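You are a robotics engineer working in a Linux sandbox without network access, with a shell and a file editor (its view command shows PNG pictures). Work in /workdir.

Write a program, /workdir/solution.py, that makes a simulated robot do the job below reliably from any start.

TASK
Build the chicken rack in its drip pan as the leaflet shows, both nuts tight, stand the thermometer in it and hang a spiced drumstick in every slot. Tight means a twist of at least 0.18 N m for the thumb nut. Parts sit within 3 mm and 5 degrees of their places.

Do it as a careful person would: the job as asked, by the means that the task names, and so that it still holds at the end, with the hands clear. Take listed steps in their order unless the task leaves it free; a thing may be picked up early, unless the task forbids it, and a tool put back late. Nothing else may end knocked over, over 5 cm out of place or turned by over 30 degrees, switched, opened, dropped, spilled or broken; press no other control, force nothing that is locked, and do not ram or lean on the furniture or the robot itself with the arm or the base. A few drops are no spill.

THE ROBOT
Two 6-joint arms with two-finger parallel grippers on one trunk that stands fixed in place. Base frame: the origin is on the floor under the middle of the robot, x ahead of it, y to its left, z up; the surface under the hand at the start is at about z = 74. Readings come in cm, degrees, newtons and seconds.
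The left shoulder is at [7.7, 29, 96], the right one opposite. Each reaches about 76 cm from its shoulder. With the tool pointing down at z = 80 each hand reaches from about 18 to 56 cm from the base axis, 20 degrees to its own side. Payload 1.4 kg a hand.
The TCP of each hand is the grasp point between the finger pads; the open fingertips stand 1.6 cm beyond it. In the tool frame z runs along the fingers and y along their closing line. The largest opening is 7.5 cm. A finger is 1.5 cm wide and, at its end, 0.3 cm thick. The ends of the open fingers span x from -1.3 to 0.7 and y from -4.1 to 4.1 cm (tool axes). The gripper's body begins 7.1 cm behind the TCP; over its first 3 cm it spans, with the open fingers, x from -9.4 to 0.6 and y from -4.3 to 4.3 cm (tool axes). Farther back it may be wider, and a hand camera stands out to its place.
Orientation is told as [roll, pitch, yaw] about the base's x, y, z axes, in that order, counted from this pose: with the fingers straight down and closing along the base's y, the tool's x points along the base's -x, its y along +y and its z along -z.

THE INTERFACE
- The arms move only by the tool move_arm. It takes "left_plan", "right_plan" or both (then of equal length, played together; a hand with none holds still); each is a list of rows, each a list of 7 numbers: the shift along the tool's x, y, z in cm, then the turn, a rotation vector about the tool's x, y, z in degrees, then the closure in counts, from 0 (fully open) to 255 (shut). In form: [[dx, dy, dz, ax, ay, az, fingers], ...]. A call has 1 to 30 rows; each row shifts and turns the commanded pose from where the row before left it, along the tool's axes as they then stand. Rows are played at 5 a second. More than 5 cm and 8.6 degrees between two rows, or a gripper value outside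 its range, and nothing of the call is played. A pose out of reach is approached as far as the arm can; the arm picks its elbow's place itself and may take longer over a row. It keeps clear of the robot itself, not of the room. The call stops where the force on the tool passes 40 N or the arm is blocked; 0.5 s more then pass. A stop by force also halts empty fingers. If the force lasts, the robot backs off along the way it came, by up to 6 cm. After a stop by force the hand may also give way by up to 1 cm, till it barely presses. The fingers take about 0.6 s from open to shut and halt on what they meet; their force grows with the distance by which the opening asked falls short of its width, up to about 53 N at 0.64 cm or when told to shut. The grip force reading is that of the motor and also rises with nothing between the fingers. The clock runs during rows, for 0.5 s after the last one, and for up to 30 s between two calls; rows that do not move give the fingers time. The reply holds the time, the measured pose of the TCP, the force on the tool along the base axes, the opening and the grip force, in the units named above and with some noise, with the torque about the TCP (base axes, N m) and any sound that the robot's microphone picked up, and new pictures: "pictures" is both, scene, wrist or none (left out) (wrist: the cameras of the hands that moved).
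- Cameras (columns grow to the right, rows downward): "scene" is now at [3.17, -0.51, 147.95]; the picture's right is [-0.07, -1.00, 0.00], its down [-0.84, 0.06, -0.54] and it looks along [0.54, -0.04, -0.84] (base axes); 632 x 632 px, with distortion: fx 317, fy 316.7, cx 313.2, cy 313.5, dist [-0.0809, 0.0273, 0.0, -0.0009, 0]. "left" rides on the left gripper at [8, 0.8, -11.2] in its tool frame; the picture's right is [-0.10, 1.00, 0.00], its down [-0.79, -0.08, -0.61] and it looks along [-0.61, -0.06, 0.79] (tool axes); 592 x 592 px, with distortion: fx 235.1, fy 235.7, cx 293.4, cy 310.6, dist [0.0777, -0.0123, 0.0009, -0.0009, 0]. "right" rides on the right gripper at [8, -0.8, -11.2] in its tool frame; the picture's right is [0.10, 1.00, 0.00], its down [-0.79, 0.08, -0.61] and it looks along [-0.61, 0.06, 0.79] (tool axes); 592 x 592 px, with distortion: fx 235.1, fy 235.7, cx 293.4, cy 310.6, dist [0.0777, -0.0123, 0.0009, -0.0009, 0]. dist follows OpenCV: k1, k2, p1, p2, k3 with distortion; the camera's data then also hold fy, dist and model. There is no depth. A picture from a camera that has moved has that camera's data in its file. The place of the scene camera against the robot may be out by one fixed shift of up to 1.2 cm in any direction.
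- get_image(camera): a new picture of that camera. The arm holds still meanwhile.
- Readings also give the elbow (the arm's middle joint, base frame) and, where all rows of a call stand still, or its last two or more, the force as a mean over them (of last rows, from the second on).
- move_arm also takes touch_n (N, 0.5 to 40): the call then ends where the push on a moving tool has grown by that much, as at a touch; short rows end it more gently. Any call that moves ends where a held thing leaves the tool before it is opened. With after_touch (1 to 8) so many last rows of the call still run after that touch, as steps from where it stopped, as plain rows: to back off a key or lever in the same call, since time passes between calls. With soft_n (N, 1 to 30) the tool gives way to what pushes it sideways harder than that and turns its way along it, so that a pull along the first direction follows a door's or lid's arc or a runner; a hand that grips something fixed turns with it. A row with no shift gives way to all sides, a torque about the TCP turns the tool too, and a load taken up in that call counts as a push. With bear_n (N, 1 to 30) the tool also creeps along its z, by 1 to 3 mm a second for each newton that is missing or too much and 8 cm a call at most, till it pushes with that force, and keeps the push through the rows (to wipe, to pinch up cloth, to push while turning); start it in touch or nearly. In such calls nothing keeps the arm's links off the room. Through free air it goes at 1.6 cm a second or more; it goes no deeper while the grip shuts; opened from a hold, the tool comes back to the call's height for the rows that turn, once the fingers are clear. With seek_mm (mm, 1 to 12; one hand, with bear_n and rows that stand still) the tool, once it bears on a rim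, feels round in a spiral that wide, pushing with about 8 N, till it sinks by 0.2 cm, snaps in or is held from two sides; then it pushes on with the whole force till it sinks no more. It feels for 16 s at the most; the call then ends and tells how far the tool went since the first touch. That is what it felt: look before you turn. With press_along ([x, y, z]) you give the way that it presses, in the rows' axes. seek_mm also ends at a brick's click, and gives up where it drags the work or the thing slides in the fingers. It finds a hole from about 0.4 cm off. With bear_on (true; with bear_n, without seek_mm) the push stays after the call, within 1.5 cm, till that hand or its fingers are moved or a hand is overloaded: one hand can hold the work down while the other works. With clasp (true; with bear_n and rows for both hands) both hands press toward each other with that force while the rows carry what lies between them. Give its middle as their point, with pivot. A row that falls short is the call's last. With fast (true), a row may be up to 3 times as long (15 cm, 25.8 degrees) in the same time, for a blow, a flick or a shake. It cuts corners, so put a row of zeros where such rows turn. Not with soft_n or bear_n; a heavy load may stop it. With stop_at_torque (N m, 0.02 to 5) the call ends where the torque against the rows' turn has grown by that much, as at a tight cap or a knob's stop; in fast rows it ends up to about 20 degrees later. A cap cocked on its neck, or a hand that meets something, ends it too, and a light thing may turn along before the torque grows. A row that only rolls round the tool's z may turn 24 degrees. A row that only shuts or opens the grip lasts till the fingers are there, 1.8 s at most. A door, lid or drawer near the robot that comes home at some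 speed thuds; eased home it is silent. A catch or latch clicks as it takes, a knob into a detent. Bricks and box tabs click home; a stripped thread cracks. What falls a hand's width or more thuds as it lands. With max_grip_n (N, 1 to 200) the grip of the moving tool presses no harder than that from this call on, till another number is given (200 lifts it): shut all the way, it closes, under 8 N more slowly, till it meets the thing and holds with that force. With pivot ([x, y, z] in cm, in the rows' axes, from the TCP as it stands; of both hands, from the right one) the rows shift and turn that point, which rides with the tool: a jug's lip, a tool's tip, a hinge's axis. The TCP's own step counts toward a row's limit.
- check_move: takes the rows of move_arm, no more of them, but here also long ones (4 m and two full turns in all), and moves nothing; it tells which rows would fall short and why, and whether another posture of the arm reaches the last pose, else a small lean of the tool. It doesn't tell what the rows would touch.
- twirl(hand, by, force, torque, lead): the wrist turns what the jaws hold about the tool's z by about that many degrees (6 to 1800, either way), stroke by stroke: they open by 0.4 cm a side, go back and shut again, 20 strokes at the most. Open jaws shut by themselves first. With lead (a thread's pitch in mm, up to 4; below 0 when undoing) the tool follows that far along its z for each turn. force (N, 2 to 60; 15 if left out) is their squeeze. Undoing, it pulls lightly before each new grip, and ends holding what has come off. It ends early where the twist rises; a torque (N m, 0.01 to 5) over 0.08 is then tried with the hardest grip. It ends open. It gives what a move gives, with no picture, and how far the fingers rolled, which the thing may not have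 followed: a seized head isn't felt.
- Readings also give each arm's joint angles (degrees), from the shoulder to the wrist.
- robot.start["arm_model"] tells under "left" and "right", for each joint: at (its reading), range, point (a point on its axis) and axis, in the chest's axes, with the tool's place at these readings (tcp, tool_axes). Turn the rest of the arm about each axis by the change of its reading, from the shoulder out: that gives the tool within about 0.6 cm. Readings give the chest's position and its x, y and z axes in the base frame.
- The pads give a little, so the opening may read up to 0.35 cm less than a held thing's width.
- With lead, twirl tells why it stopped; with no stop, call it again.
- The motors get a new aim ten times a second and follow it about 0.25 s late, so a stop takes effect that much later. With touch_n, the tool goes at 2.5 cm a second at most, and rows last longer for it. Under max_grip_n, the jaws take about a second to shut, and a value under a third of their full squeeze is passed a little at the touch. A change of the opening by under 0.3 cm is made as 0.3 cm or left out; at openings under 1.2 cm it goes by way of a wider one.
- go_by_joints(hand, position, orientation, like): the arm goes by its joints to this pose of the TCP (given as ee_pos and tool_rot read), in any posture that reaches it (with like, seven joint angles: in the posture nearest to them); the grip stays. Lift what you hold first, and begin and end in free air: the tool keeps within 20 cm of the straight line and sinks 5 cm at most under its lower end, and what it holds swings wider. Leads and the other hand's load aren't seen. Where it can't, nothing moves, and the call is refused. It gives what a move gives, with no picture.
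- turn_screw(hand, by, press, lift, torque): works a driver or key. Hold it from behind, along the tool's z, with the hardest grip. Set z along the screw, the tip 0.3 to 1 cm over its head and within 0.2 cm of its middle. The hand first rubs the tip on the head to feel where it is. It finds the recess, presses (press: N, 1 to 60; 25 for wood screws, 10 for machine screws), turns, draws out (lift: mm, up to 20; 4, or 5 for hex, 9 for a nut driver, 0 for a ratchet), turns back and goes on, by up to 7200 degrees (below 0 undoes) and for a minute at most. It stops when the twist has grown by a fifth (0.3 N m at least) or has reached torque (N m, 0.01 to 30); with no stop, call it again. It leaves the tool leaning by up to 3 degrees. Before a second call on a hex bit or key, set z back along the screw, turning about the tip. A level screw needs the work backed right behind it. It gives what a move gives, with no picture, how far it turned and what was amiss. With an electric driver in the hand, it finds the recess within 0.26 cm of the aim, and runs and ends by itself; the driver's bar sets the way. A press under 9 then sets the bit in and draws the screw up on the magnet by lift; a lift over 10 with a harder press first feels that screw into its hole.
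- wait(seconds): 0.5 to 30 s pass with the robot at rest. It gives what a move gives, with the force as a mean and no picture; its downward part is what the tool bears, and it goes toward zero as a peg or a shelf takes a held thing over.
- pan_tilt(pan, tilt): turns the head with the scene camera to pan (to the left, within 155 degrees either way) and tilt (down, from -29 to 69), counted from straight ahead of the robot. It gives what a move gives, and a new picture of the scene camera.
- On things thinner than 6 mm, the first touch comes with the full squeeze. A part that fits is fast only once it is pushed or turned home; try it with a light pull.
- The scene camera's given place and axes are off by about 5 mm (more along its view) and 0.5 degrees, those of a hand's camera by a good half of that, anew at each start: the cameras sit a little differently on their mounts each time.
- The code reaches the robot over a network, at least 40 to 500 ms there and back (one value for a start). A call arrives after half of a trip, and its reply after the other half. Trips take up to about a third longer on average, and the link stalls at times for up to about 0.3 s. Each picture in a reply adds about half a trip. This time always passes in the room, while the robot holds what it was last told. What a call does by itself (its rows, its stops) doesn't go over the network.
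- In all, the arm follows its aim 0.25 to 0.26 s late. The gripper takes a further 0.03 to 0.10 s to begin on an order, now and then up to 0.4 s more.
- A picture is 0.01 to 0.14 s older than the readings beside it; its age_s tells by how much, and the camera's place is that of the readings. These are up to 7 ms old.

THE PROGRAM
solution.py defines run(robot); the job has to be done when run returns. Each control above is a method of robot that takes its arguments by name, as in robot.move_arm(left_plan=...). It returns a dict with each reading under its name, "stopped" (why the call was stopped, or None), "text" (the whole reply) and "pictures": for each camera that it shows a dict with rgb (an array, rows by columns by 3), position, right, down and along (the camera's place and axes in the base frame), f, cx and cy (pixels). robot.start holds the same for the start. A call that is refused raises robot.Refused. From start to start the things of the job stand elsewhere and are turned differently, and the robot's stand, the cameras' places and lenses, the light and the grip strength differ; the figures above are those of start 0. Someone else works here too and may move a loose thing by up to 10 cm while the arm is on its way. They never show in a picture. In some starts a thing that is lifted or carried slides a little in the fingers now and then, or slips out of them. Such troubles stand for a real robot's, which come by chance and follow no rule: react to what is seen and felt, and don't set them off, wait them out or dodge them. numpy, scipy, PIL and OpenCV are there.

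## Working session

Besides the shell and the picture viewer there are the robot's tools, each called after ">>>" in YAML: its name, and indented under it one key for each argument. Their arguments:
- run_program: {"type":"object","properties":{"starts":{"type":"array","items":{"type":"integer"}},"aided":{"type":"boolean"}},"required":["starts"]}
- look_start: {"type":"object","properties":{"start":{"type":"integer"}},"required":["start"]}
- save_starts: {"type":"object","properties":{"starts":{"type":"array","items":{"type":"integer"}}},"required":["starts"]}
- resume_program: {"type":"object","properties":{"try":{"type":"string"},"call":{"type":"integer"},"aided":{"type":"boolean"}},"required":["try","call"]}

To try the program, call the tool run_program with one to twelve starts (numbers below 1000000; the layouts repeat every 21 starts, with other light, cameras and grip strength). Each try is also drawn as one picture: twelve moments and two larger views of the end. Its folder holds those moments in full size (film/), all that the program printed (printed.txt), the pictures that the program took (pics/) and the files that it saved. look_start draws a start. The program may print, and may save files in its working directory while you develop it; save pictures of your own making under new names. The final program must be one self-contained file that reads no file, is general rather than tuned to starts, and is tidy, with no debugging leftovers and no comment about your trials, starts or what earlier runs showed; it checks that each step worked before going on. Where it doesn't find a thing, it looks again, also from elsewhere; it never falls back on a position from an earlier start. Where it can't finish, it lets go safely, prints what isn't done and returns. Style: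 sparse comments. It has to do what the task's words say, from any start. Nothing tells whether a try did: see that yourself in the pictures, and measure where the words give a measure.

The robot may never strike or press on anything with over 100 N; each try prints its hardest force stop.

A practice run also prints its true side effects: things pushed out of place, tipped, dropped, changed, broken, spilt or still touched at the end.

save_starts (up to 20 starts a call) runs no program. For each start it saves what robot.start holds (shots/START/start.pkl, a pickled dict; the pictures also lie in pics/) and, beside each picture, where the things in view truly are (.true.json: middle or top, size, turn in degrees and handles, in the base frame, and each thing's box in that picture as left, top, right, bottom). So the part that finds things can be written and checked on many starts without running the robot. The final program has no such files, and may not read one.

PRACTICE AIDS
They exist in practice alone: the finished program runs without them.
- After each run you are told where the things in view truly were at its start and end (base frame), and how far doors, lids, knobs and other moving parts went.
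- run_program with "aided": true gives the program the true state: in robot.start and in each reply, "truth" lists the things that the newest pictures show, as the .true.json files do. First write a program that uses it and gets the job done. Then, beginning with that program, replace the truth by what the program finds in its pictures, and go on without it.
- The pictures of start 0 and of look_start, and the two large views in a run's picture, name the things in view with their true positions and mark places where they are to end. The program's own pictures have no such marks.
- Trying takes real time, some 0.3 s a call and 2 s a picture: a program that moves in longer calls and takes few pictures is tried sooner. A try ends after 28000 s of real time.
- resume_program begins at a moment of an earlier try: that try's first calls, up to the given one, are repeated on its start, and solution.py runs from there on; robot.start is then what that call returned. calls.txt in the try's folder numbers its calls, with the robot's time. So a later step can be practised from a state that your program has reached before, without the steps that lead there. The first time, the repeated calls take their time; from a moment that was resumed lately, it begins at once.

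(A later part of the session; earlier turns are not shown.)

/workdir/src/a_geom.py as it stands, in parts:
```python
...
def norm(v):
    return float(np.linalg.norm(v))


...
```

>>> run_program:
  starts: [133,134,138,139,141,142,143,144,145,135,130,127]
  aided: false

```text
start 133: the program ran to its end; ended at 1701 s after 917 calls; force stops 0; side effects: none; picture: runs/038_start133/film.png
truly, at the start (base frame, cm): drip pan middle [41.0, -2.2, 75.0], turned 98.0 degrees; rack upright middle [25.9, -44.6, 82.2], turned -115.0 degrees; rack upright middle [38.8, -41.1, 82.2], turned -103.0 degrees; cross brace middle [50.2, 44.7, 74.6], turned -77.0 degrees; slotted rail middle [48.3, 33.0, 75.0], turned -93.0 degrees; oven thermometer middle [61.8, -41.9, 75.8], turned 28.0 degrees; spiced drumstick middle [25.9, 17.3, 76.5], turned -178.0 degrees; spiced drumstick middle [32.9, 17.6, 76.5], turned -178.0 degrees; spiced drumstick middle [39.9, 17.8, 76.5], turned -178.0 degrees; spiced drumstick middle [46.9, 18.0, 76.5], turned -178.0 degrees; spiced drumstick middle [53.9, 18.2, 76.5], turned -178.0 degrees; spiced drumstick middle [24.7, -25.1, 76.5], turned 1.0 degrees; spiced drumstick middle [31.7, -24.9, 76.5], turned 1.0 degrees; spiced drumstick middle [38.7, -24.7, 76.5], turned 1.0 degrees; spiced drumstick middle [45.7, -24.6, 76.5], turned 1.0 degrees; spiced drumstick middle [52.7, -24.4, 76.5], turned 1.0 degrees
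truly, at the end (base frame, cm): drip pan middle [41.0, -2.3, 75.0], turned 97.0 degrees; rack upright middle [54.2, -0.5, 82.6], turned 97.0 degrees; rack upright middle [27.8, -4.1, 82.6], turned -83.0 degrees; cross brace middle [41.0, -2.3, 76.2], turned -82.0 degrees; slotted rail middle [41.0, -2.2, 90.2], turned -82.0 degrees; oven thermometer middle [41.1, -2.2, 88.3], turned 148.0 degrees; spiced drumstick middle [31.5, -0.2, 85.0], turned -29.0 degrees; spiced drumstick middle [35.9, 0.5, 85.0], turned 91.0 degrees; spiced drumstick middle [40.5, 1.2, 85.0], turned 9.0 degrees; spiced drumstick middle [45.1, 1.5, 85.0], turned 19.0 degrees; spiced drumstick middle [49.8, 2.2, 85.0], turned 20.0 degrees; spiced drumstick middle [41.4, -5.3, 85.0], turned -172.0 degrees; spiced drumstick middle [46.1, -4.8, 85.0], turned 152.0 degrees; spiced drumstick middle [50.6, -4.2, 85.0], turned 151.0 degrees; spiced drumstick middle [36.8, -6.2, 85.0], turned -172.0 degrees; spiced drumstick middle [32.2, -6.7, 85.0], turned -161.0 degrees
The rack is built and loaded.

start 134: the program ran to its end; ended at 1759 s after 842 calls; force stops 0; side effects: none; picture: runs/038_start134/film.png
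truly, at the start (base frame, cm): drip pan middle [42.4, -2.9, 75.0], turned -89.0 degrees; rack upright middle [26.4, -38.2, 82.2], turned -60.0 degrees; rack upright middle [35.8, -42.4, 82.2], turned -91.0 degrees; cross brace middle [36.3, 43.1, 74.6], turned -86.0 degrees; slotted rail middle [49.3, 32.5, 75.0], turned -93.0 degrees; oven thermometer middle [50.7, -49.3, 75.8], turned 116.0 degrees; spiced drumstick middle [27.9, 14.7, 76.5], turned -179.0 degrees; spiced drumstick middle [34.9, 14.8, 76.5], turned -179.0 degrees; spiced drumstick middle [41.9, 14.9, 76.5], turned -179.0 degrees; spiced drumstick middle [48.9, 15.1, 76.5], turned -179.0 degrees; spiced drumstick middle [55.9, 15.2, 76.5], turned -179.0 degrees; spiced drumstick middle [24.0, -22.3, 76.5], turned 1.0 degrees; spiced drumstick middle [31.0, -22.1, 76.5], turned 1.0 degrees; spiced drumstick middle [38.0, -21.9, 76.5], turned 1.0 degrees; spiced drumstick middle [45.0, -21.7, 76.5], turned 1.0 degrees; spiced drumstick middle [52.0, -21.6, 76.5], turned 1.0 degrees
truly, at the end (base frame, cm): drip pan middle [42.4, -2.9, 75.0], turned -89.0 degrees; rack upright middle [29.0, -3.2, 82.6], turned 91.0 degrees; rack upright middle [55.7, -2.7, 82.6], turned -89.0 degrees; cross brace middle [42.4, -3.0, 76.2], turned -89.0 degrees; slotted rail middle [42.4, -2.9, 90.2], turned -88.0 degrees; oven thermometer middle [42.5, -2.9, 88.3], turned 135.0 degrees; spiced drumstick middle [33.2, 0.1, 85.0], turned -23.0 degrees; spiced drumstick middle [37.8, 0.1, 85.0], turned -23.0 degrees; spiced drumstick middle [51.4, 0.6, 85.0], turned 25.0 degrees; spiced drumstick middle [42.3, 0.3, 85.0], turned 13.0 degrees; spiced drumstick middle [46.8, 0.5, 85.0], turned 13.0 degrees; spiced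 drumstick middle [42.5, -6.1, 85.0], turned -179.0 degrees; spiced drumstick middle [47.1, -6.0, 85.0], turned -179.0 degrees; spiced drumstick middle [51.8, -6.0, 85.0], turned 145.0 degrees; spiced drumstick middle [33.2, -6.3, 85.0], turned -179.0 degrees; spiced drumstick middle [37.7, -6.3, 85.0], turned -179.0 degrees
The rack is built and loaded.

start 138: the program ran to its end; ended at 1608 s after 870 calls; force stops 0; side effects: none; picture: runs/038_start138/film.png
truly, at the start (base frame, cm): drip pan middle [38.7, -1.9, 75.0], turned 88.0 degrees; rack upright middle [25.0, -39.5, 82.2], turned -75.0 degrees; rack upright middle [33.5, -40.3, 82.2], turned -87.0 degrees; cross brace middle [43.5, 43.1, 74.6], turned -87.0 degrees; slotted rail middle [41.7, 33.4, 75.0], turned -97.0 degrees; oven thermometer middle [41.4, -47.4, 75.8], turned -134.0 degrees; spiced drumstick middle [28.1, 16.3, 76.5], turned -180.0 degrees; spiced drumstick middle [35.1, 16.3, 76.5], turned -180.0 degrees; spiced drumstick middle [42.1, 16.3, 76.5], turned -180.0 degrees; spiced drumstick middle [49.1, 16.3, 76.5], turned -180.0 degrees; spiced drumstick middle [56.1, 16.3, 76.5], turned -180.0 degrees; spiced drumstick middle [28.1, -22.8, 76.5], turned 3.0 degrees; spiced drumstick middle [35.1, -22.5, 76.5], turned 3.0 degrees; spiced drumstick middle [42.1, -22.2, 76.5], turned 3.0 degrees; spiced drumstick middle [49.1, -21.8, 76.5], turned 3.0 degrees; spiced drumstick middle [56.1, -21.5, 76.5], turned 3.0 degrees
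truly, at the end (base frame, cm): drip pan middle [38.7, -1.8, 75.0], turned 88.0 degrees; rack upright middle [25.3, -1.5, 82.6], turned -92.0 degrees; rack upright middle [52.1, -2.2, 82.6], turned 88.0 degrees; cross brace middle [38.7, -1.9, 76.2], turned -91.0 degrees; slotted rail middle [38.6, -1.8, 90.2], turned -91.0 degrees; oven thermometer middle [38.7, -1.8, 88.3], turned 117.0 degrees; spiced drumstick middle [29.5, 1.6, 85.0], turned -25.0 degrees; spiced drumstick middle [38.9, 1.5, 85.0], turned 10.0 degrees; spiced drumstick middle [43.5, 1.3, 85.0], turned 23.0 degrees; spiced drumstick middle [47.9, 1.3, 85.0], turned 23.0 degrees; spiced drumstick middle [34.3, 1.4, 85.0], turned -1.0 degrees; spiced drumstick middle [43.3, -5.0, 85.0], turned 178.0 degrees; spiced drumstick middle [47.8, -5.4, 85.0], turned 154.0 degrees; spiced drumstick middle [38.4, -5.2, 85.0], turned -169.0 degrees; spiced drumstick middle [29.5, -4.9, 85.0], turned -157.0 degrees; spiced drumstick middle [33.9, -4.9, 85.0], turned -169.0 degrees
The rack is built and loaded.

start 139: the program ran to its end; ended at 1744 s after 962 calls; force stops 0; side effects: none; picture: runs/038_start139/film.png
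truly, at the start (base frame, cm): drip pan middle [48.9, -3.3, 75.0], turned -90.0 degrees; rack upright middle [33.9, -43.8, 82.2], turned -93.0 degrees; rack upright middle [39.0, -43.0, 82.2], turned -94.0 degrees; cross brace middle [44.3, 44.1, 74.6], turned -85.0 degrees; slotted rail middle [47.8, 33.7, 75.0], turned -90.0 degrees; oven thermometer middle [66.1, -52.1, 75.8], turned -152.0 degrees; spiced drumstick middle [34.7, 16.6, 76.5], turned -174.0 degrees; spiced drumstick middle [41.7, 17.4, 76.5], turned -174.0 degrees; spiced drumstick middle [48.6, 18.2, 76.5], turned -174.0 degrees; spiced drumstick middle [55.6, 19.0, 76.5], turned -174.0 degrees; spiced drumstick middle [62.5, 19.8, 76.5], turned -174.0 degrees; spiced drumstick middle [37.4, -24.7, 76.5], turned 2.0 degrees; spiced drumstick middle [44.4, -24.5, 76.5], turned 2.0 degrees; spiced drumstick middle [51.4, -24.3, 76.5], turned 2.0 degrees; spiced drumstick middle [58.4, -24.1, 76.5], turned 2.0 degrees; spiced drumstick middle [65.4, -23.8, 76.5], turned 2.0 degrees
truly, at the end (base frame, cm): drip pan middle [44.2, -3.8, 75.0], turned -90.0 degrees; rack upright middle [30.8, -3.9, 82.6], turned -90.0 degrees; rack upright middle [57.5, -3.8, 82.6], turned -90.0 degrees; cross brace middle [44.2, -3.9, 76.2], turned -90.0 degrees; slotted rail middle [44.2, -3.8, 90.2], turned -90.0 degrees; oven thermometer middle [44.2, -3.8, 88.3], turned 135.0 degrees; spiced drumstick middle [48.7, -0.6, 85.0], turned 24.0 degrees; spiced drumstick middle [53.3, -0.4, 85.0], turned 24.0 degrees; spiced drumstick middle [39.6, -0.5, 85.0], turned 12.0 degrees; spiced drumstick middle [44.2, -0.6, 85.0], turned 12.0 degrees; spiced drumstick middle [35.0, -0.5, 85.0], turned 48.0 degrees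; spiced drumstick middle [48.7, -7.0, 85.0], turned 156.0 degrees; spiced drumstick middle [53.5, -7.0, 85.0], turned 144.0 degrees; spiced drumstick middle [44.2, -7.0, 85.0], turned 168.0 degrees; spiced drumstick middle [39.4, -7.1, 85.0], turned -168.0 degrees; spiced drumstick middle [35.0, -7.3, 85.0], turned 156.0 degrees
Trouble with drumstick 10: stopped in row 10 (left hand): the arm was blocked; the commanded pose is now the measured one.
The rack is built and loaded.

start 141: the program ran to its end; ended at 1767 s after 960 calls; force stops 0; side effects: none; picture: runs/038_start141/film.png
truly, at the start (base frame, cm): drip pan middle [45.1, -3.2, 75.0], turned -90.0 degrees; rack upright middle [32.1, -45.6, 82.2], turned -89.0 degrees; rack upright middle [39.5, -39.9, 82.2], turned -89.0 degrees; cross brace middle [43.2, 41.9, 74.6], turned -86.0 degrees; slotted rail middle [56.4, 31.0, 75.0], turned -96.0 degrees; oven thermometer middle [65.3, -33.4, 75.8], turned 122.0 degrees; spiced drumstick middle [33.2, 14.8, 76.5], turned -180.0 degrees; spiced drumstick middle [40.2, 14.8, 76.5], turned -180.0 degrees; spiced drumstick middle [47.2, 14.8, 76.5], turned -180.0 degrees; spiced drumstick middle [54.2, 14.8, 76.5], turned -180.0 degrees; spiced drumstick middle [61.2, 14.8, 76.5], turned -180.0 degrees; spiced drumstick middle [29.4, -25.4, 76.5], turned 4.0 degrees; spiced drumstick middle [36.4, -24.9, 76.5], turned 4.0 degrees; spiced drumstick middle [43.4, -24.5, 76.5], turned 4.0 degrees; spiced drumstick middle [50.3, -24.0, 76.5], turned 4.0 degrees; spiced drumstick middle [57.3, -23.5, 76.5], turned 4.0 degrees
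truly, at the end (base frame, cm): drip pan middle [45.2, -3.2, 75.0], turned -90.0 degrees; rack upright middle [31.8, -3.2, 82.6], turned 89.0 degrees; rack upright middle [58.5, -3.3, 82.6], turned -91.0 degrees; cross brace middle [45.2, -3.3, 76.2], turned -90.0 degrees; slotted rail middle [45.1, -3.2, 90.2], turned -90.0 degrees; oven thermometer middle [45.1, -3.1, 88.3], turned 146.0 degrees; spiced drumstick middle [40.4, 0.3, 85.0], turned 74.0 degrees; spiced drumstick middle [45.1, 0.1, 85.0], turned 12.0 degrees; spiced drumstick middle [54.4, 0.1, 85.0], turned 32.0 degrees; spiced drumstick middle [49.9, -0.1, 85.0], turned 21.0 degrees; spiced drumstick middle [35.9, 0.0, 85.0], turned -24.0 degrees; spiced drumstick middle [45.1, -6.7, 85.0], turned 167.0 degrees; spiced drumstick middle [49.6, -6.5, 85.0], turned 156.0 degrees; spiced drumstick middle [54.4, -6.5, 85.0], turned 119.0 degrees; spiced drumstick middle [40.4, -6.5, 85.0], turned 168.0 degrees; spiced drumstick middle [35.9, -6.5, 85.0], turned -168.0 degrees
Trouble with the far upright: stopped in row 9 (right hand): the held thing left the tool; the commanded pose is now the measured one.
The rack is built and loaded.

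start 142: the program ran to its end; ended at 2044 s after 1011 calls; force stops 0; side effects: none; picture: runs/038_start142/film.png
truly, at the start (base frame, cm): drip pan middle [41.0, -3.7, 75.0], turned -86.0 degrees; rack upright middle [25.5, -42.8, 82.2], turned -102.0 degrees; rack upright middle [38.4, -37.4, 82.2], turned -109.0 degrees; cross brace middle [34.4, 45.0, 74.6], turned 102.0 degrees; slotted rail middle [40.0, 32.2, 75.0], turned 99.0 degrees; oven thermometer middle [63.0, -42.9, 75.8], turned 61.0 degrees; spiced drumstick middle [26.0, 14.3, 76.5], turned -180.0 degrees; spiced drumstick middle [33.0, 14.3, 76.5], turned -180.0 degrees; spiced drumstick middle [40.0, 14.3, 76.5], turned -180.0 degrees; spiced drumstick middle [47.0, 14.3, 76.5], turned -180.0 degrees; spiced drumstick middle [54.0, 14.3, 76.5], turned -180.0 degrees; spiced drumstick middle [25.7, -22.8, 76.5], turned -1.0 degrees; spiced drumstick middle [32.7, -22.9, 76.5], turned -1.0 degrees; spiced drumstick middle [39.7, -23.0, 76.5], turned -1.0 degrees; spiced drumstick middle [46.7, -23.1, 76.5], turned -1.0 degrees; spiced drumstick middle [53.7, -23.1, 76.5], turned -1.0 degrees
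truly, at the end (base frame, cm): drip pan middle [41.0, -3.5, 75.0], turned -85.0 degrees; rack upright middle [27.7, -4.6, 82.6], turned -85.0 degrees; rack upright middle [54.3, -2.3, 82.6], turned -85.0 degrees; cross brace middle [41.0, -3.5, 76.2], turned 128.0 degrees; slotted rail middle [41.0, -3.4, 90.2], turned 95.0 degrees; oven thermometer middle [41.0, -3.5, 88.3], turned -87.0 degrees; spiced drumstick middle [31.4, -0.8, 85.0], turned -31.0 degrees; spiced drumstick middle [36.0, -0.4, 85.0], turned 78.0 degrees; spiced drumstick middle [40.6, -0.1, 85.0], turned 5.0 degrees; spiced drumstick middle [49.7, 0.7, 85.0], turned 29.0 degrees; spiced drumstick middle [45.2, 0.3, 85.0], turned 17.0 degrees; spiced drumstick middle [41.3, -6.7, 85.0], turned -175.0 degrees; spiced drumstick middle [45.7, -6.5, 85.0], turned 160.0 degrees; spiced drumstick middle [50.3, -5.9, 85.0], turned 149.0 degrees; spiced drumstick middle [36.5, -7.1, 85.0], turned -175.0 degrees; spiced drumstick middle [32.0, -7.6, 85.0], turned -163.0 degrees
Trouble with the brace: the brace does not sit right.
Trouble with the brace: the fingers missed the brace.
Trouble with the thermometer: the thermometer is not where it was.
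The rack is built and loaded.

start 143: the program ran to its end; ended at 1925 s after 925 calls; force stops 0; side effects: none; picture: runs/038_start143/film.png
truly, at the start (base frame, cm): drip pan middle [52.1, -5.6, 75.0], turned -91.0 degrees; rack upright middle [36.5, -40.2, 82.2], turned -93.0 degrees; rack upright middle [49.2, -41.1, 82.2], turned -71.0 degrees; cross brace middle [44.6, 46.2, 74.6], turned 83.0 degrees; slotted rail middle [53.6, 33.3, 75.0], turned -105.0 degrees; oven thermometer middle [37.3, -50.4, 75.8], turned 178.0 degrees; spiced drumstick middle [37.3, 14.0, 76.5], turned 177.0 degrees; spiced drumstick middle [44.3, 13.7, 76.5], turned 177.0 degrees; spiced drumstick middle [51.3, 13.4, 76.5], turned 177.0 degrees; spiced drumstick middle [58.3, 13.1, 76.5], turned 177.0 degrees; spiced drumstick middle [65.3, 12.8, 76.5], turned 177.0 degrees; spiced drumstick middle [38.2, -23.6, 76.5], turned 1.0 degrees; spiced drumstick middle [45.2, -23.5, 76.5], turned 1.0 degrees; spiced drumstick middle [52.2, -23.3, 76.5], turned 1.0 degrees; spiced drumstick middle [59.2, -23.2, 76.5], turned 1.0 degrees; spiced drumstick middle [66.2, -23.0, 76.5], turned 1.0 degrees
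truly, at the end (base frame, cm): drip pan middle [44.1, -4.7, 75.0], turned -91.0 degrees; rack upright middle [30.8, -4.5, 82.6], turned 89.0 degrees; rack upright middle [57.4, -4.9, 82.6], turned -91.0 degrees; cross brace middle [44.1, -4.7, 76.2], turned 89.0 degrees; slotted rail middle [44.1, -4.7, 90.2], turned -90.0 degrees; oven thermometer middle [44.1, -4.6, 88.3], turned 126.0 degrees; spiced drumstick middle [53.3, -1.5, 85.0], turned 23.0 degrees; spiced drumstick middle [48.6, -1.4, 85.0], turned 23.0 degrees; spiced drumstick middle [44.0, -1.5, 85.0], turned 12.0 degrees; spiced drumstick middle [39.4, -1.5, 85.0], turned 12.0 degrees; spiced drumstick middle [34.8, -1.3, 85.0], turned 12.0 degrees; spiced drumstick middle [48.5, -8.0, 85.0], turned 155.0 degrees; spiced drumstick middle [53.2, -8.1, 85.0], turned 131.0 degrees; spiced drumstick middle [43.9, -8.0, 85.0], turned -169.0 degrees; spiced drumstick middle [39.3, -8.1, 85.0], turned -169.0 degrees; spiced drumstick middle [34.8, -7.9, 85.0], turned 155.0 degrees
The rack is built and loaded.

start 144: the program ran to its end; ended at 1848 s after 848 calls; force stops 0; side effects: none; picture: runs/038_start144/film.png
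truly, at the start (base frame, cm): drip pan middle [37.3, -1.6, 75.0], turned -89.0 degrees; rack upright middle [25.3, -45.1, 82.2], turned -70.0 degrees; rack upright middle [43.4, -42.5, 82.2], turned -77.0 degrees; cross brace middle [44.3, 45.6, 74.6], turned -91.0 degrees; slotted rail middle [46.4, 34.6, 75.0], turned -93.0 degrees; oven thermometer middle [63.8, -45.3, 75.8], turned 141.0 degrees; spiced drumstick middle [24.4, 19.3, 76.5], turned 177.0 degrees; spiced drumstick middle [31.4, 19.0, 76.5], turned 177.0 degrees; spiced drumstick middle [38.4, 18.6, 76.5], turned 177.0 degrees; spiced drumstick middle [45.4, 18.3, 76.5], turned 177.0 degrees; spiced drumstick middle [52.4, 18.0, 76.5], turned 177.0 degrees; spiced drumstick middle [26.5, -26.1, 76.5], turned 1.0 degrees; spiced drumstick middle [33.5, -26.0, 76.5], turned 1.0 degrees; spiced drumstick middle [40.5, -25.9, 76.5], turned 1.0 degrees; spiced drumstick middle [47.5, -25.7, 76.5], turned 1.0 degrees; spiced drumstick middle [54.5, -25.6, 76.5], turned 1.0 degrees
truly, at the end (base frame, cm): drip pan middle [37.3, -1.6, 75.0], turned -89.0 degrees; rack upright middle [24.0, -1.8, 82.6], turned -89.0 degrees; rack upright middle [50.7, -1.3, 82.6], turned -89.0 degrees; cross brace middle [37.3, -1.6, 76.2], turned -89.0 degrees; slotted rail middle [37.3, -1.5, 90.2], turned -89.0 degrees; oven thermometer middle [37.4, -1.5, 88.3], turned 134.0 degrees; spiced drumstick middle [27.9, 1.7, 85.0], turned -23.0 degrees; spiced drumstick middle [32.6, 1.8, 85.0], turned -23.0 degrees; spiced drumstick middle [46.3, 2.0, 85.0], turned 26.0 degrees; spiced drumstick middle [41.8, 1.9, 85.0], turned 13.0 degrees; spiced drumstick middle [37.1, 1.8, 85.0], turned -11.0 degrees; spiced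 drumstick middle [37.5, -4.6, 85.0], turned -179.0 degrees; spiced drumstick middle [42.0, -4.6, 85.0], turned 169.0 degrees; spiced drumstick middle [46.6, -4.6, 85.0], turned 157.0 degrees; spiced drumstick middle [32.7, -4.8, 85.0], turned -179.0 degrees; spiced drumstick middle [28.1, -5.1, 85.0], turned -155.0 degrees
The rack is built and loaded.

start 145: the program ran to its end; ended at 1644 s after 865 calls; force stops 0; side effects: none; picture: runs/038_start145/film.png
truly, at the start (base frame, cm): drip pan middle [38.5, -2.6, 75.0], turned -83.0 degrees; rack upright middle [25.2, -41.5, 82.2], turned -89.0 degrees; rack upright middle [33.6, -45.6, 82.2], turned -88.0 degrees; cross brace middle [41.8, 44.8, 74.6], turned 69.0 degrees; slotted rail middle [41.0, 31.9, 75.0], turned -86.0 degrees; oven thermometer middle [34.6, -35.4, 75.8], turned 77.0 degrees; spiced drumstick middle [24.8, 16.7, 76.5], turned 180.0 degrees; spiced drumstick middle [31.8, 16.6, 76.5], turned 180.0 degrees; spiced drumstick middle [38.8, 16.6, 76.5], turned 180.0 degrees; spiced drumstick middle [45.8, 16.5, 76.5], turned 180.0 degrees; spiced drumstick middle [52.8, 16.5, 76.5], turned 180.0 degrees; spiced drumstick middle [27.0, -22.4, 76.5], turned 1.0 degrees; spiced drumstick middle [34.0, -22.3, 76.5], turned 1.0 degrees; spiced drumstick middle [41.0, -22.2, 76.5], turned 1.0 degrees; spiced drumstick middle [48.0, -22.2, 76.5], turned 1.0 degrees; spiced drumstick middle [55.0, -22.1, 76.5], turned 1.0 degrees
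truly, at the end (base frame, cm): drip pan middle [38.6, -2.6, 75.0], turned -83.0 degrees; rack upright middle [25.3, -4.3, 82.6], turned -83.0 degrees; rack upright middle [51.8, -0.9, 82.6], turned -83.0 degrees; cross brace middle [38.6, -2.7, 76.2], turned 97.0 degrees; slotted rail middle [38.5, -2.6, 90.2], turned -83.0 degrees; oven thermometer middle [38.6, -2.5, 88.3], turned 174.0 degrees; spiced drumstick middle [29.0, -0.4, 85.0], turned 80.0 degrees; spiced drumstick middle [33.5, -0.1, 85.0], turned -28.0 degrees; spiced drumstick middle [47.3, 1.8, 85.0], turned 19.0 degrees; spiced drumstick middle [38.1, 0.7, 85.0], turned 1.0 degrees; spiced drumstick middle [42.7, 1.1, 85.0], turned 8.0 degrees; spiced drumstick middle [39.0, -5.9, 85.0], turned -173.0 degrees; spiced drumstick middle [43.6, -5.2, 85.0], turned 163.0 degrees; spiced drumstick middle [48.2, -4.7, 85.0], turned 151.0 degrees; spiced drumstick middle [29.8, -7.2, 85.0], turned -174.0 degrees; spiced drumstick middle [34.5, -6.5, 85.0], turned -173.0 degrees
The rack is built and loaded.

start 135: the program ran to its end; ended at 2086 s after 1081 calls; force stops 0; side effects: none; picture: runs/038_start135/film.png
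truly, at the start (base frame, cm): drip pan middle [54.0, -5.2, 75.0], turned -91.0 degrees; rack upright middle [43.6, -42.5, 82.2], turned -102.0 degrees; rack upright middle [51.6, -43.8, 82.2], turned -66.0 degrees; cross brace middle [55.3, 40.6, 74.6], turned 83.0 degrees; slotted rail middle [56.1, 29.7, 75.0], turned -85.0 degrees; oven thermometer middle [76.5, -47.3, 75.8], turned 105.0 degrees; spiced drumstick middle [41.5, 14.6, 76.5], turned 180.0 degrees; spiced drumstick middle [48.5, 14.6, 76.5], turned 180.0 degrees; spiced drumstick middle [55.5, 14.6, 76.5], turned 180.0 degrees; spiced drumstick middle [62.5, 14.5, 76.5], turned 180.0 degrees; spiced drumstick middle [69.5, 14.5, 76.5], turned 180.0 degrees; spiced drumstick middle [40.3, -25.1, 76.5], turned -1.0 degrees; spiced drumstick middle [47.3, -25.3, 76.5], turned -1.0 degrees; spiced drumstick middle [54.3, -25.4, 76.5], turned -1.0 degrees; spiced drumstick middle [61.3, -25.6, 76.5], turned -1.0 degrees; spiced drumstick middle [68.3, -25.7, 76.5], turned -1.0 degrees
truly, at the end (base frame, cm): drip pan middle [46.2, -5.3, 75.0], turned -91.0 degrees; rack upright middle [59.5, -5.4, 82.6], turned -91.0 degrees; rack upright middle [32.8, -5.1, 82.6], turned -91.0 degrees; cross brace middle [46.2, -5.3, 76.2], turned 89.0 degrees; slotted rail middle [46.1, -5.2, 90.2], turned -90.0 degrees; oven thermometer middle [46.2, -5.2, 88.3], turned -173.0 degrees; spiced drumstick middle [46.3, -2.0, 85.0], turned 12.0 degrees; spiced drumstick middle [50.6, -1.7, 85.0], turned 69.0 degrees; spiced drumstick middle [55.4, -2.0, 85.0], turned 24.0 degrees; spiced drumstick middle [41.4, -1.8, 85.0], turned -25.0 degrees; spiced drumstick middle [36.8, -1.9, 85.0], turned -25.0 degrees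; spiced drumstick middle [50.8, -8.5, 85.0], turned 143.0 degrees; spiced drumstick middle [46.2, -8.4, 85.0], turned 179.0 degrees; spiced drumstick middle [55.5, -8.5, 85.0], turned 119.0 degrees; spiced drumstick middle [41.5, -8.4, 85.0], turned 179.0 degrees; spiced drumstick middle [36.8, -8.3, 85.0], turned 119.0 degrees
The rack is built and loaded.

start 130: the program ran to its end; ended at 2037 s after 967 calls; force stops 0; side effects: none; picture: runs/038_start130/film.png
truly, at the start (base frame, cm): drip pan middle [36.1, -5.2, 75.0], turned -80.0 degrees; rack upright middle [22.7, -44.5, 82.2], turned -84.0 degrees; rack upright middle [30.7, -46.0, 82.2], turned -102.0 degrees; cross brace middle [34.9, 41.1, 74.6], turned -91.0 degrees; slotted rail middle [37.6, 29.2, 75.0], turned -87.0 degrees; oven thermometer middle [55.2, -49.7, 75.8], turned -49.0 degrees; spiced drumstick middle [20.0, 14.9, 76.5], turned 179.0 degrees; spiced drumstick middle [27.0, 14.8, 76.5], turned 179.0 degrees; spiced drumstick middle [34.0, 14.6, 76.5], turned 179.0 degrees; spiced drumstick middle [41.0, 14.5, 76.5], turned 179.0 degrees; spiced drumstick middle [48.0, 14.4, 76.5], turned 179.0 degrees; spiced drumstick middle [22.4, -25.7, 76.5], turned -2.0 degrees; spiced drumstick middle [29.4, -25.9, 76.5], turned -2.0 degrees; spiced drumstick middle [36.4, -26.2, 76.5], turned -2.0 degrees; spiced drumstick middle [43.4, -26.5, 76.5], turned -2.0 degrees; spiced drumstick middle [50.4, -26.7, 76.5], turned -2.0 degrees
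truly, at the end (base frame, cm): drip pan middle [36.0, -5.2, 75.0], turned -80.0 degrees; rack upright middle [22.9, -7.5, 82.6], turned -80.0 degrees; rack upright middle [49.2, -2.8, 82.6], turned -80.0 degrees; cross brace middle [36.1, -5.2, 76.2], turned -80.0 degrees; slotted rail middle [36.0, -5.1, 90.2], turned -80.0 degrees; oven thermometer middle [36.0, -5.0, 88.3], turned 66.0 degrees; spiced drumstick middle [26.2, -3.6, 85.0], turned -77.0 degrees; spiced drumstick middle [30.8, -2.7, 85.0], turned -14.0 degrees; spiced drumstick middle [35.3, -1.9, 85.0], turned -2.0 degrees; spiced drumstick middle [44.4, -0.3, 85.0], turned 10.0 degrees; spiced drumstick middle [39.9, -1.2, 85.0], turned 10.0 degrees; spiced drumstick middle [27.6, -10.2, 85.0], turned 58.0 degrees; spiced drumstick middle [41.0, -7.5, 85.0], turned -170.0 degrees; spiced drumstick middle [45.6, -6.7, 85.0], turned 154.0 degrees; spiced drumstick middle [36.4, -8.3, 85.0], turned 178.0 degrees; spiced drumstick middle [32.0, -9.1, 85.0], turned -171.0 degrees
Trouble with drumstick 5: the drumstick is not where it was.
The rack is built and loaded.

start 127: the program ran to its end; ended at 1805 s after 949 calls; force stops 0; side effects: none; picture: runs/038_start127/film.png
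truly, at the start (base frame, cm): drip pan middle [52.9, -3.8, 75.0], turned -91.0 degrees; rack upright middle [38.3, -43.2, 82.2], turned -84.0 degrees; rack upright middle [44.0, -41.0, 82.2], turned -90.0 degrees; cross brace middle [54.1, 44.0, 74.6], turned -76.0 degrees; slotted rail middle [46.7, 32.2, 75.0], turned -94.0 degrees; oven thermometer middle [51.7, -47.4, 75.8], turned 64.0 degrees; spiced drumstick middle [37.5, 14.5, 76.5], turned -178.0 degrees; spiced drumstick middle [44.5, 14.8, 76.5], turned -178.0 degrees; spiced drumstick middle [51.5, 15.1, 76.5], turned -178.0 degrees; spiced drumstick middle [58.4, 15.4, 76.5], turned -178.0 degrees; spiced drumstick middle [65.4, 15.7, 76.5], turned -178.0 degrees; spiced drumstick middle [36.9, -25.7, 76.5], turned 4.0 degrees; spiced drumstick middle [43.9, -25.2, 76.5], turned 4.0 degrees; spiced drumstick middle [50.8, -24.8, 76.5], turned 4.0 degrees; spiced drumstick middle [57.8, -24.3, 76.5], turned 4.0 degrees; spiced drumstick middle [64.8, -23.8, 76.5], turned 4.0 degrees
truly, at the end (base frame, cm): drip pan middle [44.4, -4.2, 75.0], turned -90.0 degrees; rack upright middle [31.0, -4.2, 82.6], turned -90.0 degrees; rack upright middle [57.7, -4.3, 82.6], turned -90.0 degrees; cross brace middle [44.4, -4.3, 76.2], turned -90.0 degrees; slotted rail middle [44.3, -4.2, 90.2], turned -90.0 degrees; oven thermometer middle [44.4, -4.2, 88.3], turned 117.0 degrees; spiced drumstick middle [49.0, -1.0, 85.0], turned 24.0 degrees; spiced drumstick middle [53.7, -1.0, 85.0], turned 24.0 degrees; spiced drumstick middle [44.3, -0.8, 85.0], turned 12.0 degrees; spiced drumstick middle [39.7, -0.8, 85.0], turned -24.0 degrees; spiced drumstick middle [35.0, -1.1, 85.0], turned 13.0 degrees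; spiced drumstick middle [53.4, -7.7, 85.0], turned 143.0 degrees; spiced drumstick middle [49.1, -7.6, 85.0], turned 119.0 degrees; spiced drumstick middle [44.3, -7.6, 85.0], turned 168.0 degrees; spiced drumstick middle [39.7, -7.4, 85.0], turned 167.0 degrees; spiced drumstick middle [35.0, -7.6, 85.0], turned 156.0 degrees
The rack is built and loaded.
```

```bash
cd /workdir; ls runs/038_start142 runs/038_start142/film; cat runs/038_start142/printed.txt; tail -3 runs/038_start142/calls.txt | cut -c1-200
```

```text
runs/038_start142:
calls.txt
film
film.png
pics
printed.txt
solution.py

runs/038_start142/film:
00_0s.png
01_60s.png
02_115s.png
03_241s.png
04_381s.png
05_604s.png
06_785s.png
07_963s.png
08_1116s.png
09_1416s.png
10_1750s.png
11_2044s.png
Trouble with the brace: the brace does not sit right.
Trouble with the brace: the fingers missed the brace.
Trouble with the thermometer: the thermometer is not where it was.
The rack is built and loaded.
1009 2035.8 s get_image
1010 2043.0 s move_arm
1011 2044.2 s move_arm
```

View /workdir/runs/038_start142/film.png

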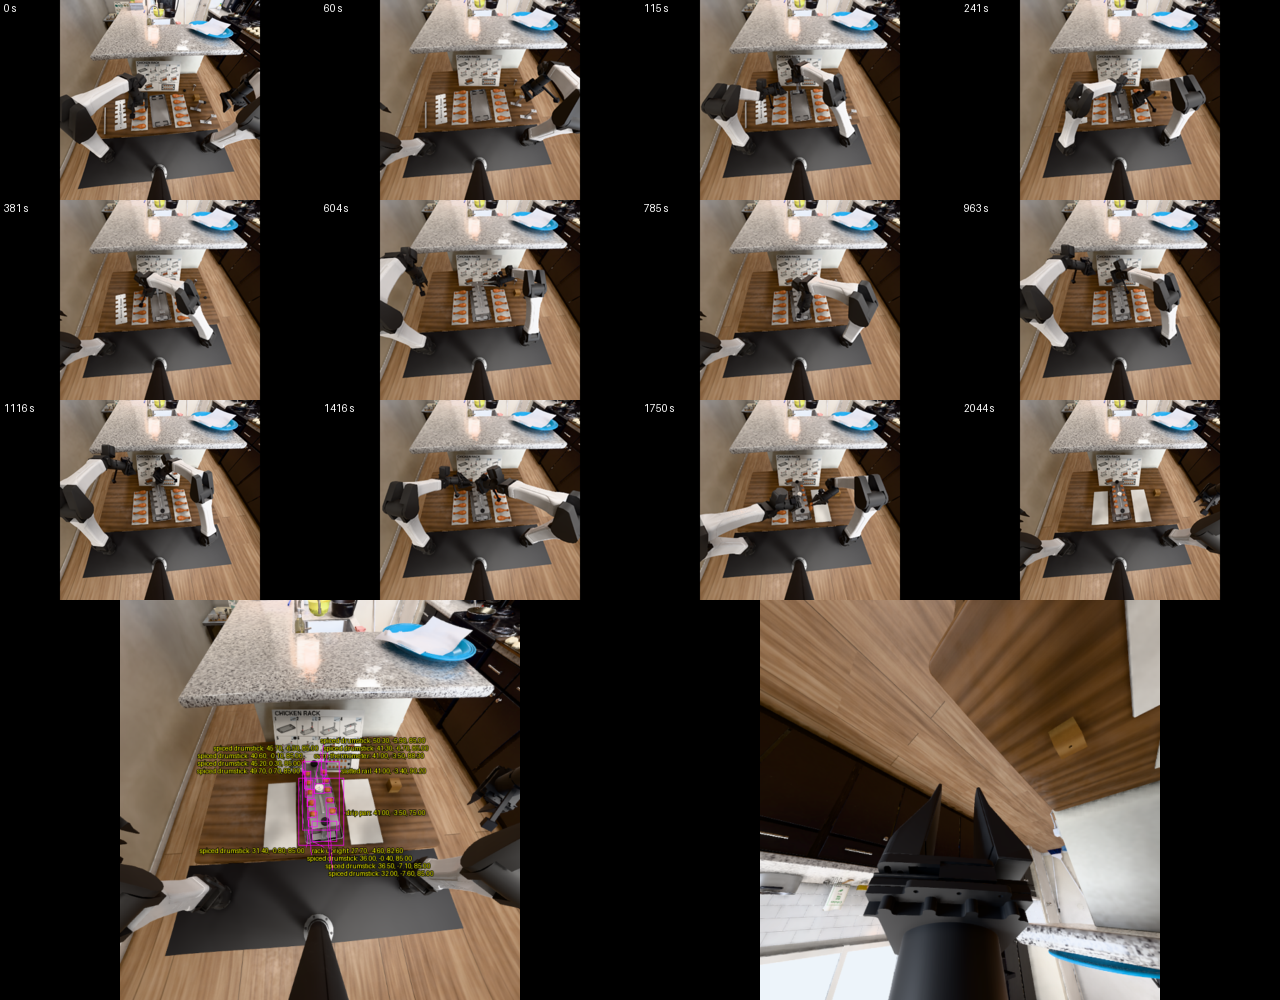

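```bash
cd /workdir && cat > v/end38.py <<'E'
import numpy as np
# start: pan, upright a, upright b, brace, rail, thermometer, drumsticks
D={133:"41 -2.3 54.2 -.5 27.8 -4.1 41 -2.3 41 -2.2 41.1 -2.2 31.5 -.2 35.9 .5 40.5 1.2 45.1 1.5 49.8 2.2 41.4 -5.3 46.1 -4.8 50.6 -4.2 36.8 -6.2 32.2 -6.7",
134:"42.4 -2.9 29 -3.2 55.7 -2.7 42.4 -3 42.4 -2.9 42.5 -2.9 33.2 .1 37.8 .1 51.4 .6 42.3 .3 46.8 .5 42.5 -6.1 47.1 -6 51.8 -6 33.2 -6.3 37.7 -6.3",
138:"38.7 -1.8 25.3 -1.5 52.1 -2.2 38.7 -1.9 38.6 -1.8 38.7 -1.8 29.5 1.6 38.9 1.5 43.5 1.3 47.9 1.3 34.3 1.4 43.3 -5 47.8 -5.4 38.4 -5.2 29.5 -4.9 33.9 -4.9",
139:"44.2 -3.8 30.8 -3.9 57.5 -3.8 44.2 -3.9 44.2 -3.8 44.2 -3.8 48.7 -.6 53.3 -.4 39.6 -.5 44.2 -.6 35 -.5 48.7 -7 53.5 -7 44.2 -7 39.4 -7.1 35 -7.3",
141:"45.2 -3.2 31.8 -3.2 58.5 -3.3 45.2 -3.3 45.1 -3.2 45.1 -3.1 40.4 .3 45.1 .1 54.4 .1 49.9 -.1 35.9 0 45.1 -6.7 49.6 -6.5 54.4 -6.5 40.4 -6.5 35.9 -6.5",
142:"41 -3.5 27.7 -4.6 54.3 -2.3 41 -3.5 41 -3.4 41 -3.5 31.4 -.8 36 -.4 40.6 -.1 49.7 .7 45.2 .3 41.3 -6.7 45.7 -6.5 50.3 -5.9 36.5 -7.1 32 -7.6",
143:"44.1 -4.7 30.8 -4.5 57.4 -4.9 44.1 -4.7 44.1 -4.7 44.1 -4.6 53.3 -1.5 48.6 -1.4 44 -1.5 39.4 -1.5 34.8 -1.3 48.5 -8 53.2 -8.1 43.9 -8 39.3 -8.1 34.8 -7.9",
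144:"37.3 -1.6 24 -1.8 50.7 -1.3 37.3 -1.6 37.3 -1.5 37.4 -1.5 27.9 1.7 32.6 1.8 46.3 2 41.8 1.9 37.1 1.8 37.5 -4.6 42 -4.6 46.6 -4.6 32.7 -4.8 28.1 -5.1",
145:"38.6 -2.6 25.3 -4.3 51.8 -.9 38.6 -2.7 38.5 -2.6 38.6 -2.5 29 -.4 33.5 -.1 47.3 1.8 38.1 .7 42.7 1.1 39 -5.9 43.6 -5.2 48.2 -4.7 29.8 -7.2 34.5 -6.5",
135:"46.2 -5.3 59.5 -5.4 32.8 -5.1 46.2 -5.3 46.1 -5.2 46.2 -5.2 46.3 -2 50.6 -1.7 55.4 -2 41.4 -1.8 36.8 -1.9 50.8 -8.5 46.2 -8.4 55.5 -8.5 41.5 -8.4 36.8 -8.3",
130:"36 -5.2 22.9 -7.5 49.2 -2.8 36.1 -5.2 36 -5.1 36 -5 26.2 -3.6 30.8 -2.7 35.3 -1.9 44.4 -.3 39.9 -1.2 27.6 -10.2 41 -7.5 45.6 -6.7 36.4 -8.3 32 -9.1",
127:"44.4 -4.2 31 -4.2 57.7 -4.3 44.4 -4.3 44.3 -4.2 44.4 -4.2 49 -1 53.7 -1 44.3 -.8 39.7 -.8 35 -1.1 53.4 -7.7 49.1 -7.6 44.3 -7.6 39.7 -7.4 35 -7.6"}
np.set_printoptions(precision=2,suppress=True,linewidth=200)
A=[]
for s,t in D.items():
    P=np.array(t.split(),float).reshape(-1,2); u=P[2]-P[1]; u*=np.sign(u[0])/np.linalg.norm(u); R=np.c_[u,[-u[1],u[0]]]
    L=(P-P[0])@R; d=(P[6:]-P[4])@R; dx=d[:,0]-4.6*np.round(d[:,0]/4.6); A+=list(abs(d[:,1]))
    print(s,'frame off max %.2f'%max(abs(abs(L[1:3,0])-13.4).max(),abs(L[1:3,1]).max(),abs(L[3:6]).max()),'slots',len({(round(a/4.6),b>0) for a,b in d}),'dx max %.2f'%abs(dx).max(),'|y|',np.sort(abs(d[:,1])))
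print(np.mean(A),np.std(A),np.percentile(A,[0,5,50,95,100]))
E
v/py v/end38.py; ls runs/038_start142/pics | tail -8
```

```text
133 frame off max 0.11 slots 10 dx max 0.13 |y| [3.11 3.13 3.17 3.27 3.27 3.27 3.28 3.36 3.4  3.44]
134 frame off max 0.10 slots 10 dx max 0.16 |y| [3.09 3.17 3.19 3.2  3.2  3.23 3.28 3.31 3.32 3.33]
138 frame off max 0.10 slots 10 dx max 0.22 |y| [3.08 3.09 3.16 3.22 3.23 3.31 3.34 3.34 3.36 3.4 ]
139 frame off max 0.10 slots 10 dx max 0.21 |y| [3.18 3.2  3.2  3.22 3.23 3.28 3.32 3.33 3.37 3.47]
141 frame off max 0.10 slots 10 dx max 0.19 |y| [3.12 3.17 3.27 3.28 3.3  3.32 3.33 3.33 3.48 3.5 ]
142 frame off max 0.10 slots 10 dx max 0.20 |y| [3.29 3.3  3.31 3.32 3.32 3.34 3.41 3.42 3.42 3.49]
143 frame off max 0.10 slots 10 dx max 0.15 |y| [3.13 3.2  3.23 3.26 3.26 3.3  3.34 3.34 3.37 3.47]
144 frame off max 0.10 slots 10 dx max 0.14 |y| [3.1  3.19 3.21 3.27 3.3  3.32 3.33 3.38 3.39 3.43]
145 frame off max 0.10 slots 10 dx max 0.15 |y| [3.12 3.14 3.23 3.24 3.32 3.32 3.34 3.36 3.39 3.46]
135 frame off max 0.10 slots 10 dx max 0.24 |y| [3.19 3.2  3.2  3.2  3.2  3.25 3.25 3.3  3.35 3.55]
130 frame off max 0.20 slots 10 dx max 0.18 |y| [3.15 3.2  3.22 3.23 3.24 3.25 3.26 3.27 3.28 3.54]
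127 frame off max 0.10 slots 10 dx max 0.21 |y| [3.07 3.22 3.22 3.24 3.38 3.38 3.4  3.4  3.43 3.47]
3.2859666254680935 0.1037691066834495 [3.07 3.12 3.28 3.47 3.55]
988_left.json
988_left.png
990_left.json
990_left.png
994_left.json
994_left.png
998_left.json
998_left.png
```

```bash
cd /workdir && cat >> v/end38.py <<'E'
for nom in (3.15,3.3,3.4):
    r=[]
    for s,t in D.items():
        P=np.array(t.split(),float).reshape(-1,2); u=P[2]-P[1]; u*=np.sign(u[0])/np.linalg.norm(u); R=np.c_[u,[-u[1],u[0]]]
        d=(P[6:]-P[4])@R; dx=d[:,0]-4.6*np.round(d[:,0]/4.6); r.append(np.hypot(dx,abs(d[:,1])-nom))
    r=np.array(r); print(nom,'over .3:',(r>.3).sum(),'of',r.size,'starts',(r>.3).any(1).sum(),'worst',r.max(1))
E
v/py v/end38.py | tail -3; ls start0 start0/pics pics | head -30
```

```text
3.15 over .3: 11 of 120 starts 8 worst [0.29 0.23 0.28 0.32 0.35 0.39 0.35 0.28 0.31 0.42 0.39 0.33]
3.3 over .3: 1 of 120 starts 1 worst [0.19 0.22 0.3  0.21 0.26 0.27 0.23 0.24 0.19 0.29 0.25 0.26]
3.4 over .3: 8 of 120 starts 7 worst [0.29 0.32 0.38 0.24 0.34 0.23 0.31 0.33 0.29 0.31 0.27 0.35]
pics:

start0:
pics

start0/pics:
000_left.json
000_left.png
000_right.json
000_right.png
000_scene.json
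000_scene.png
```

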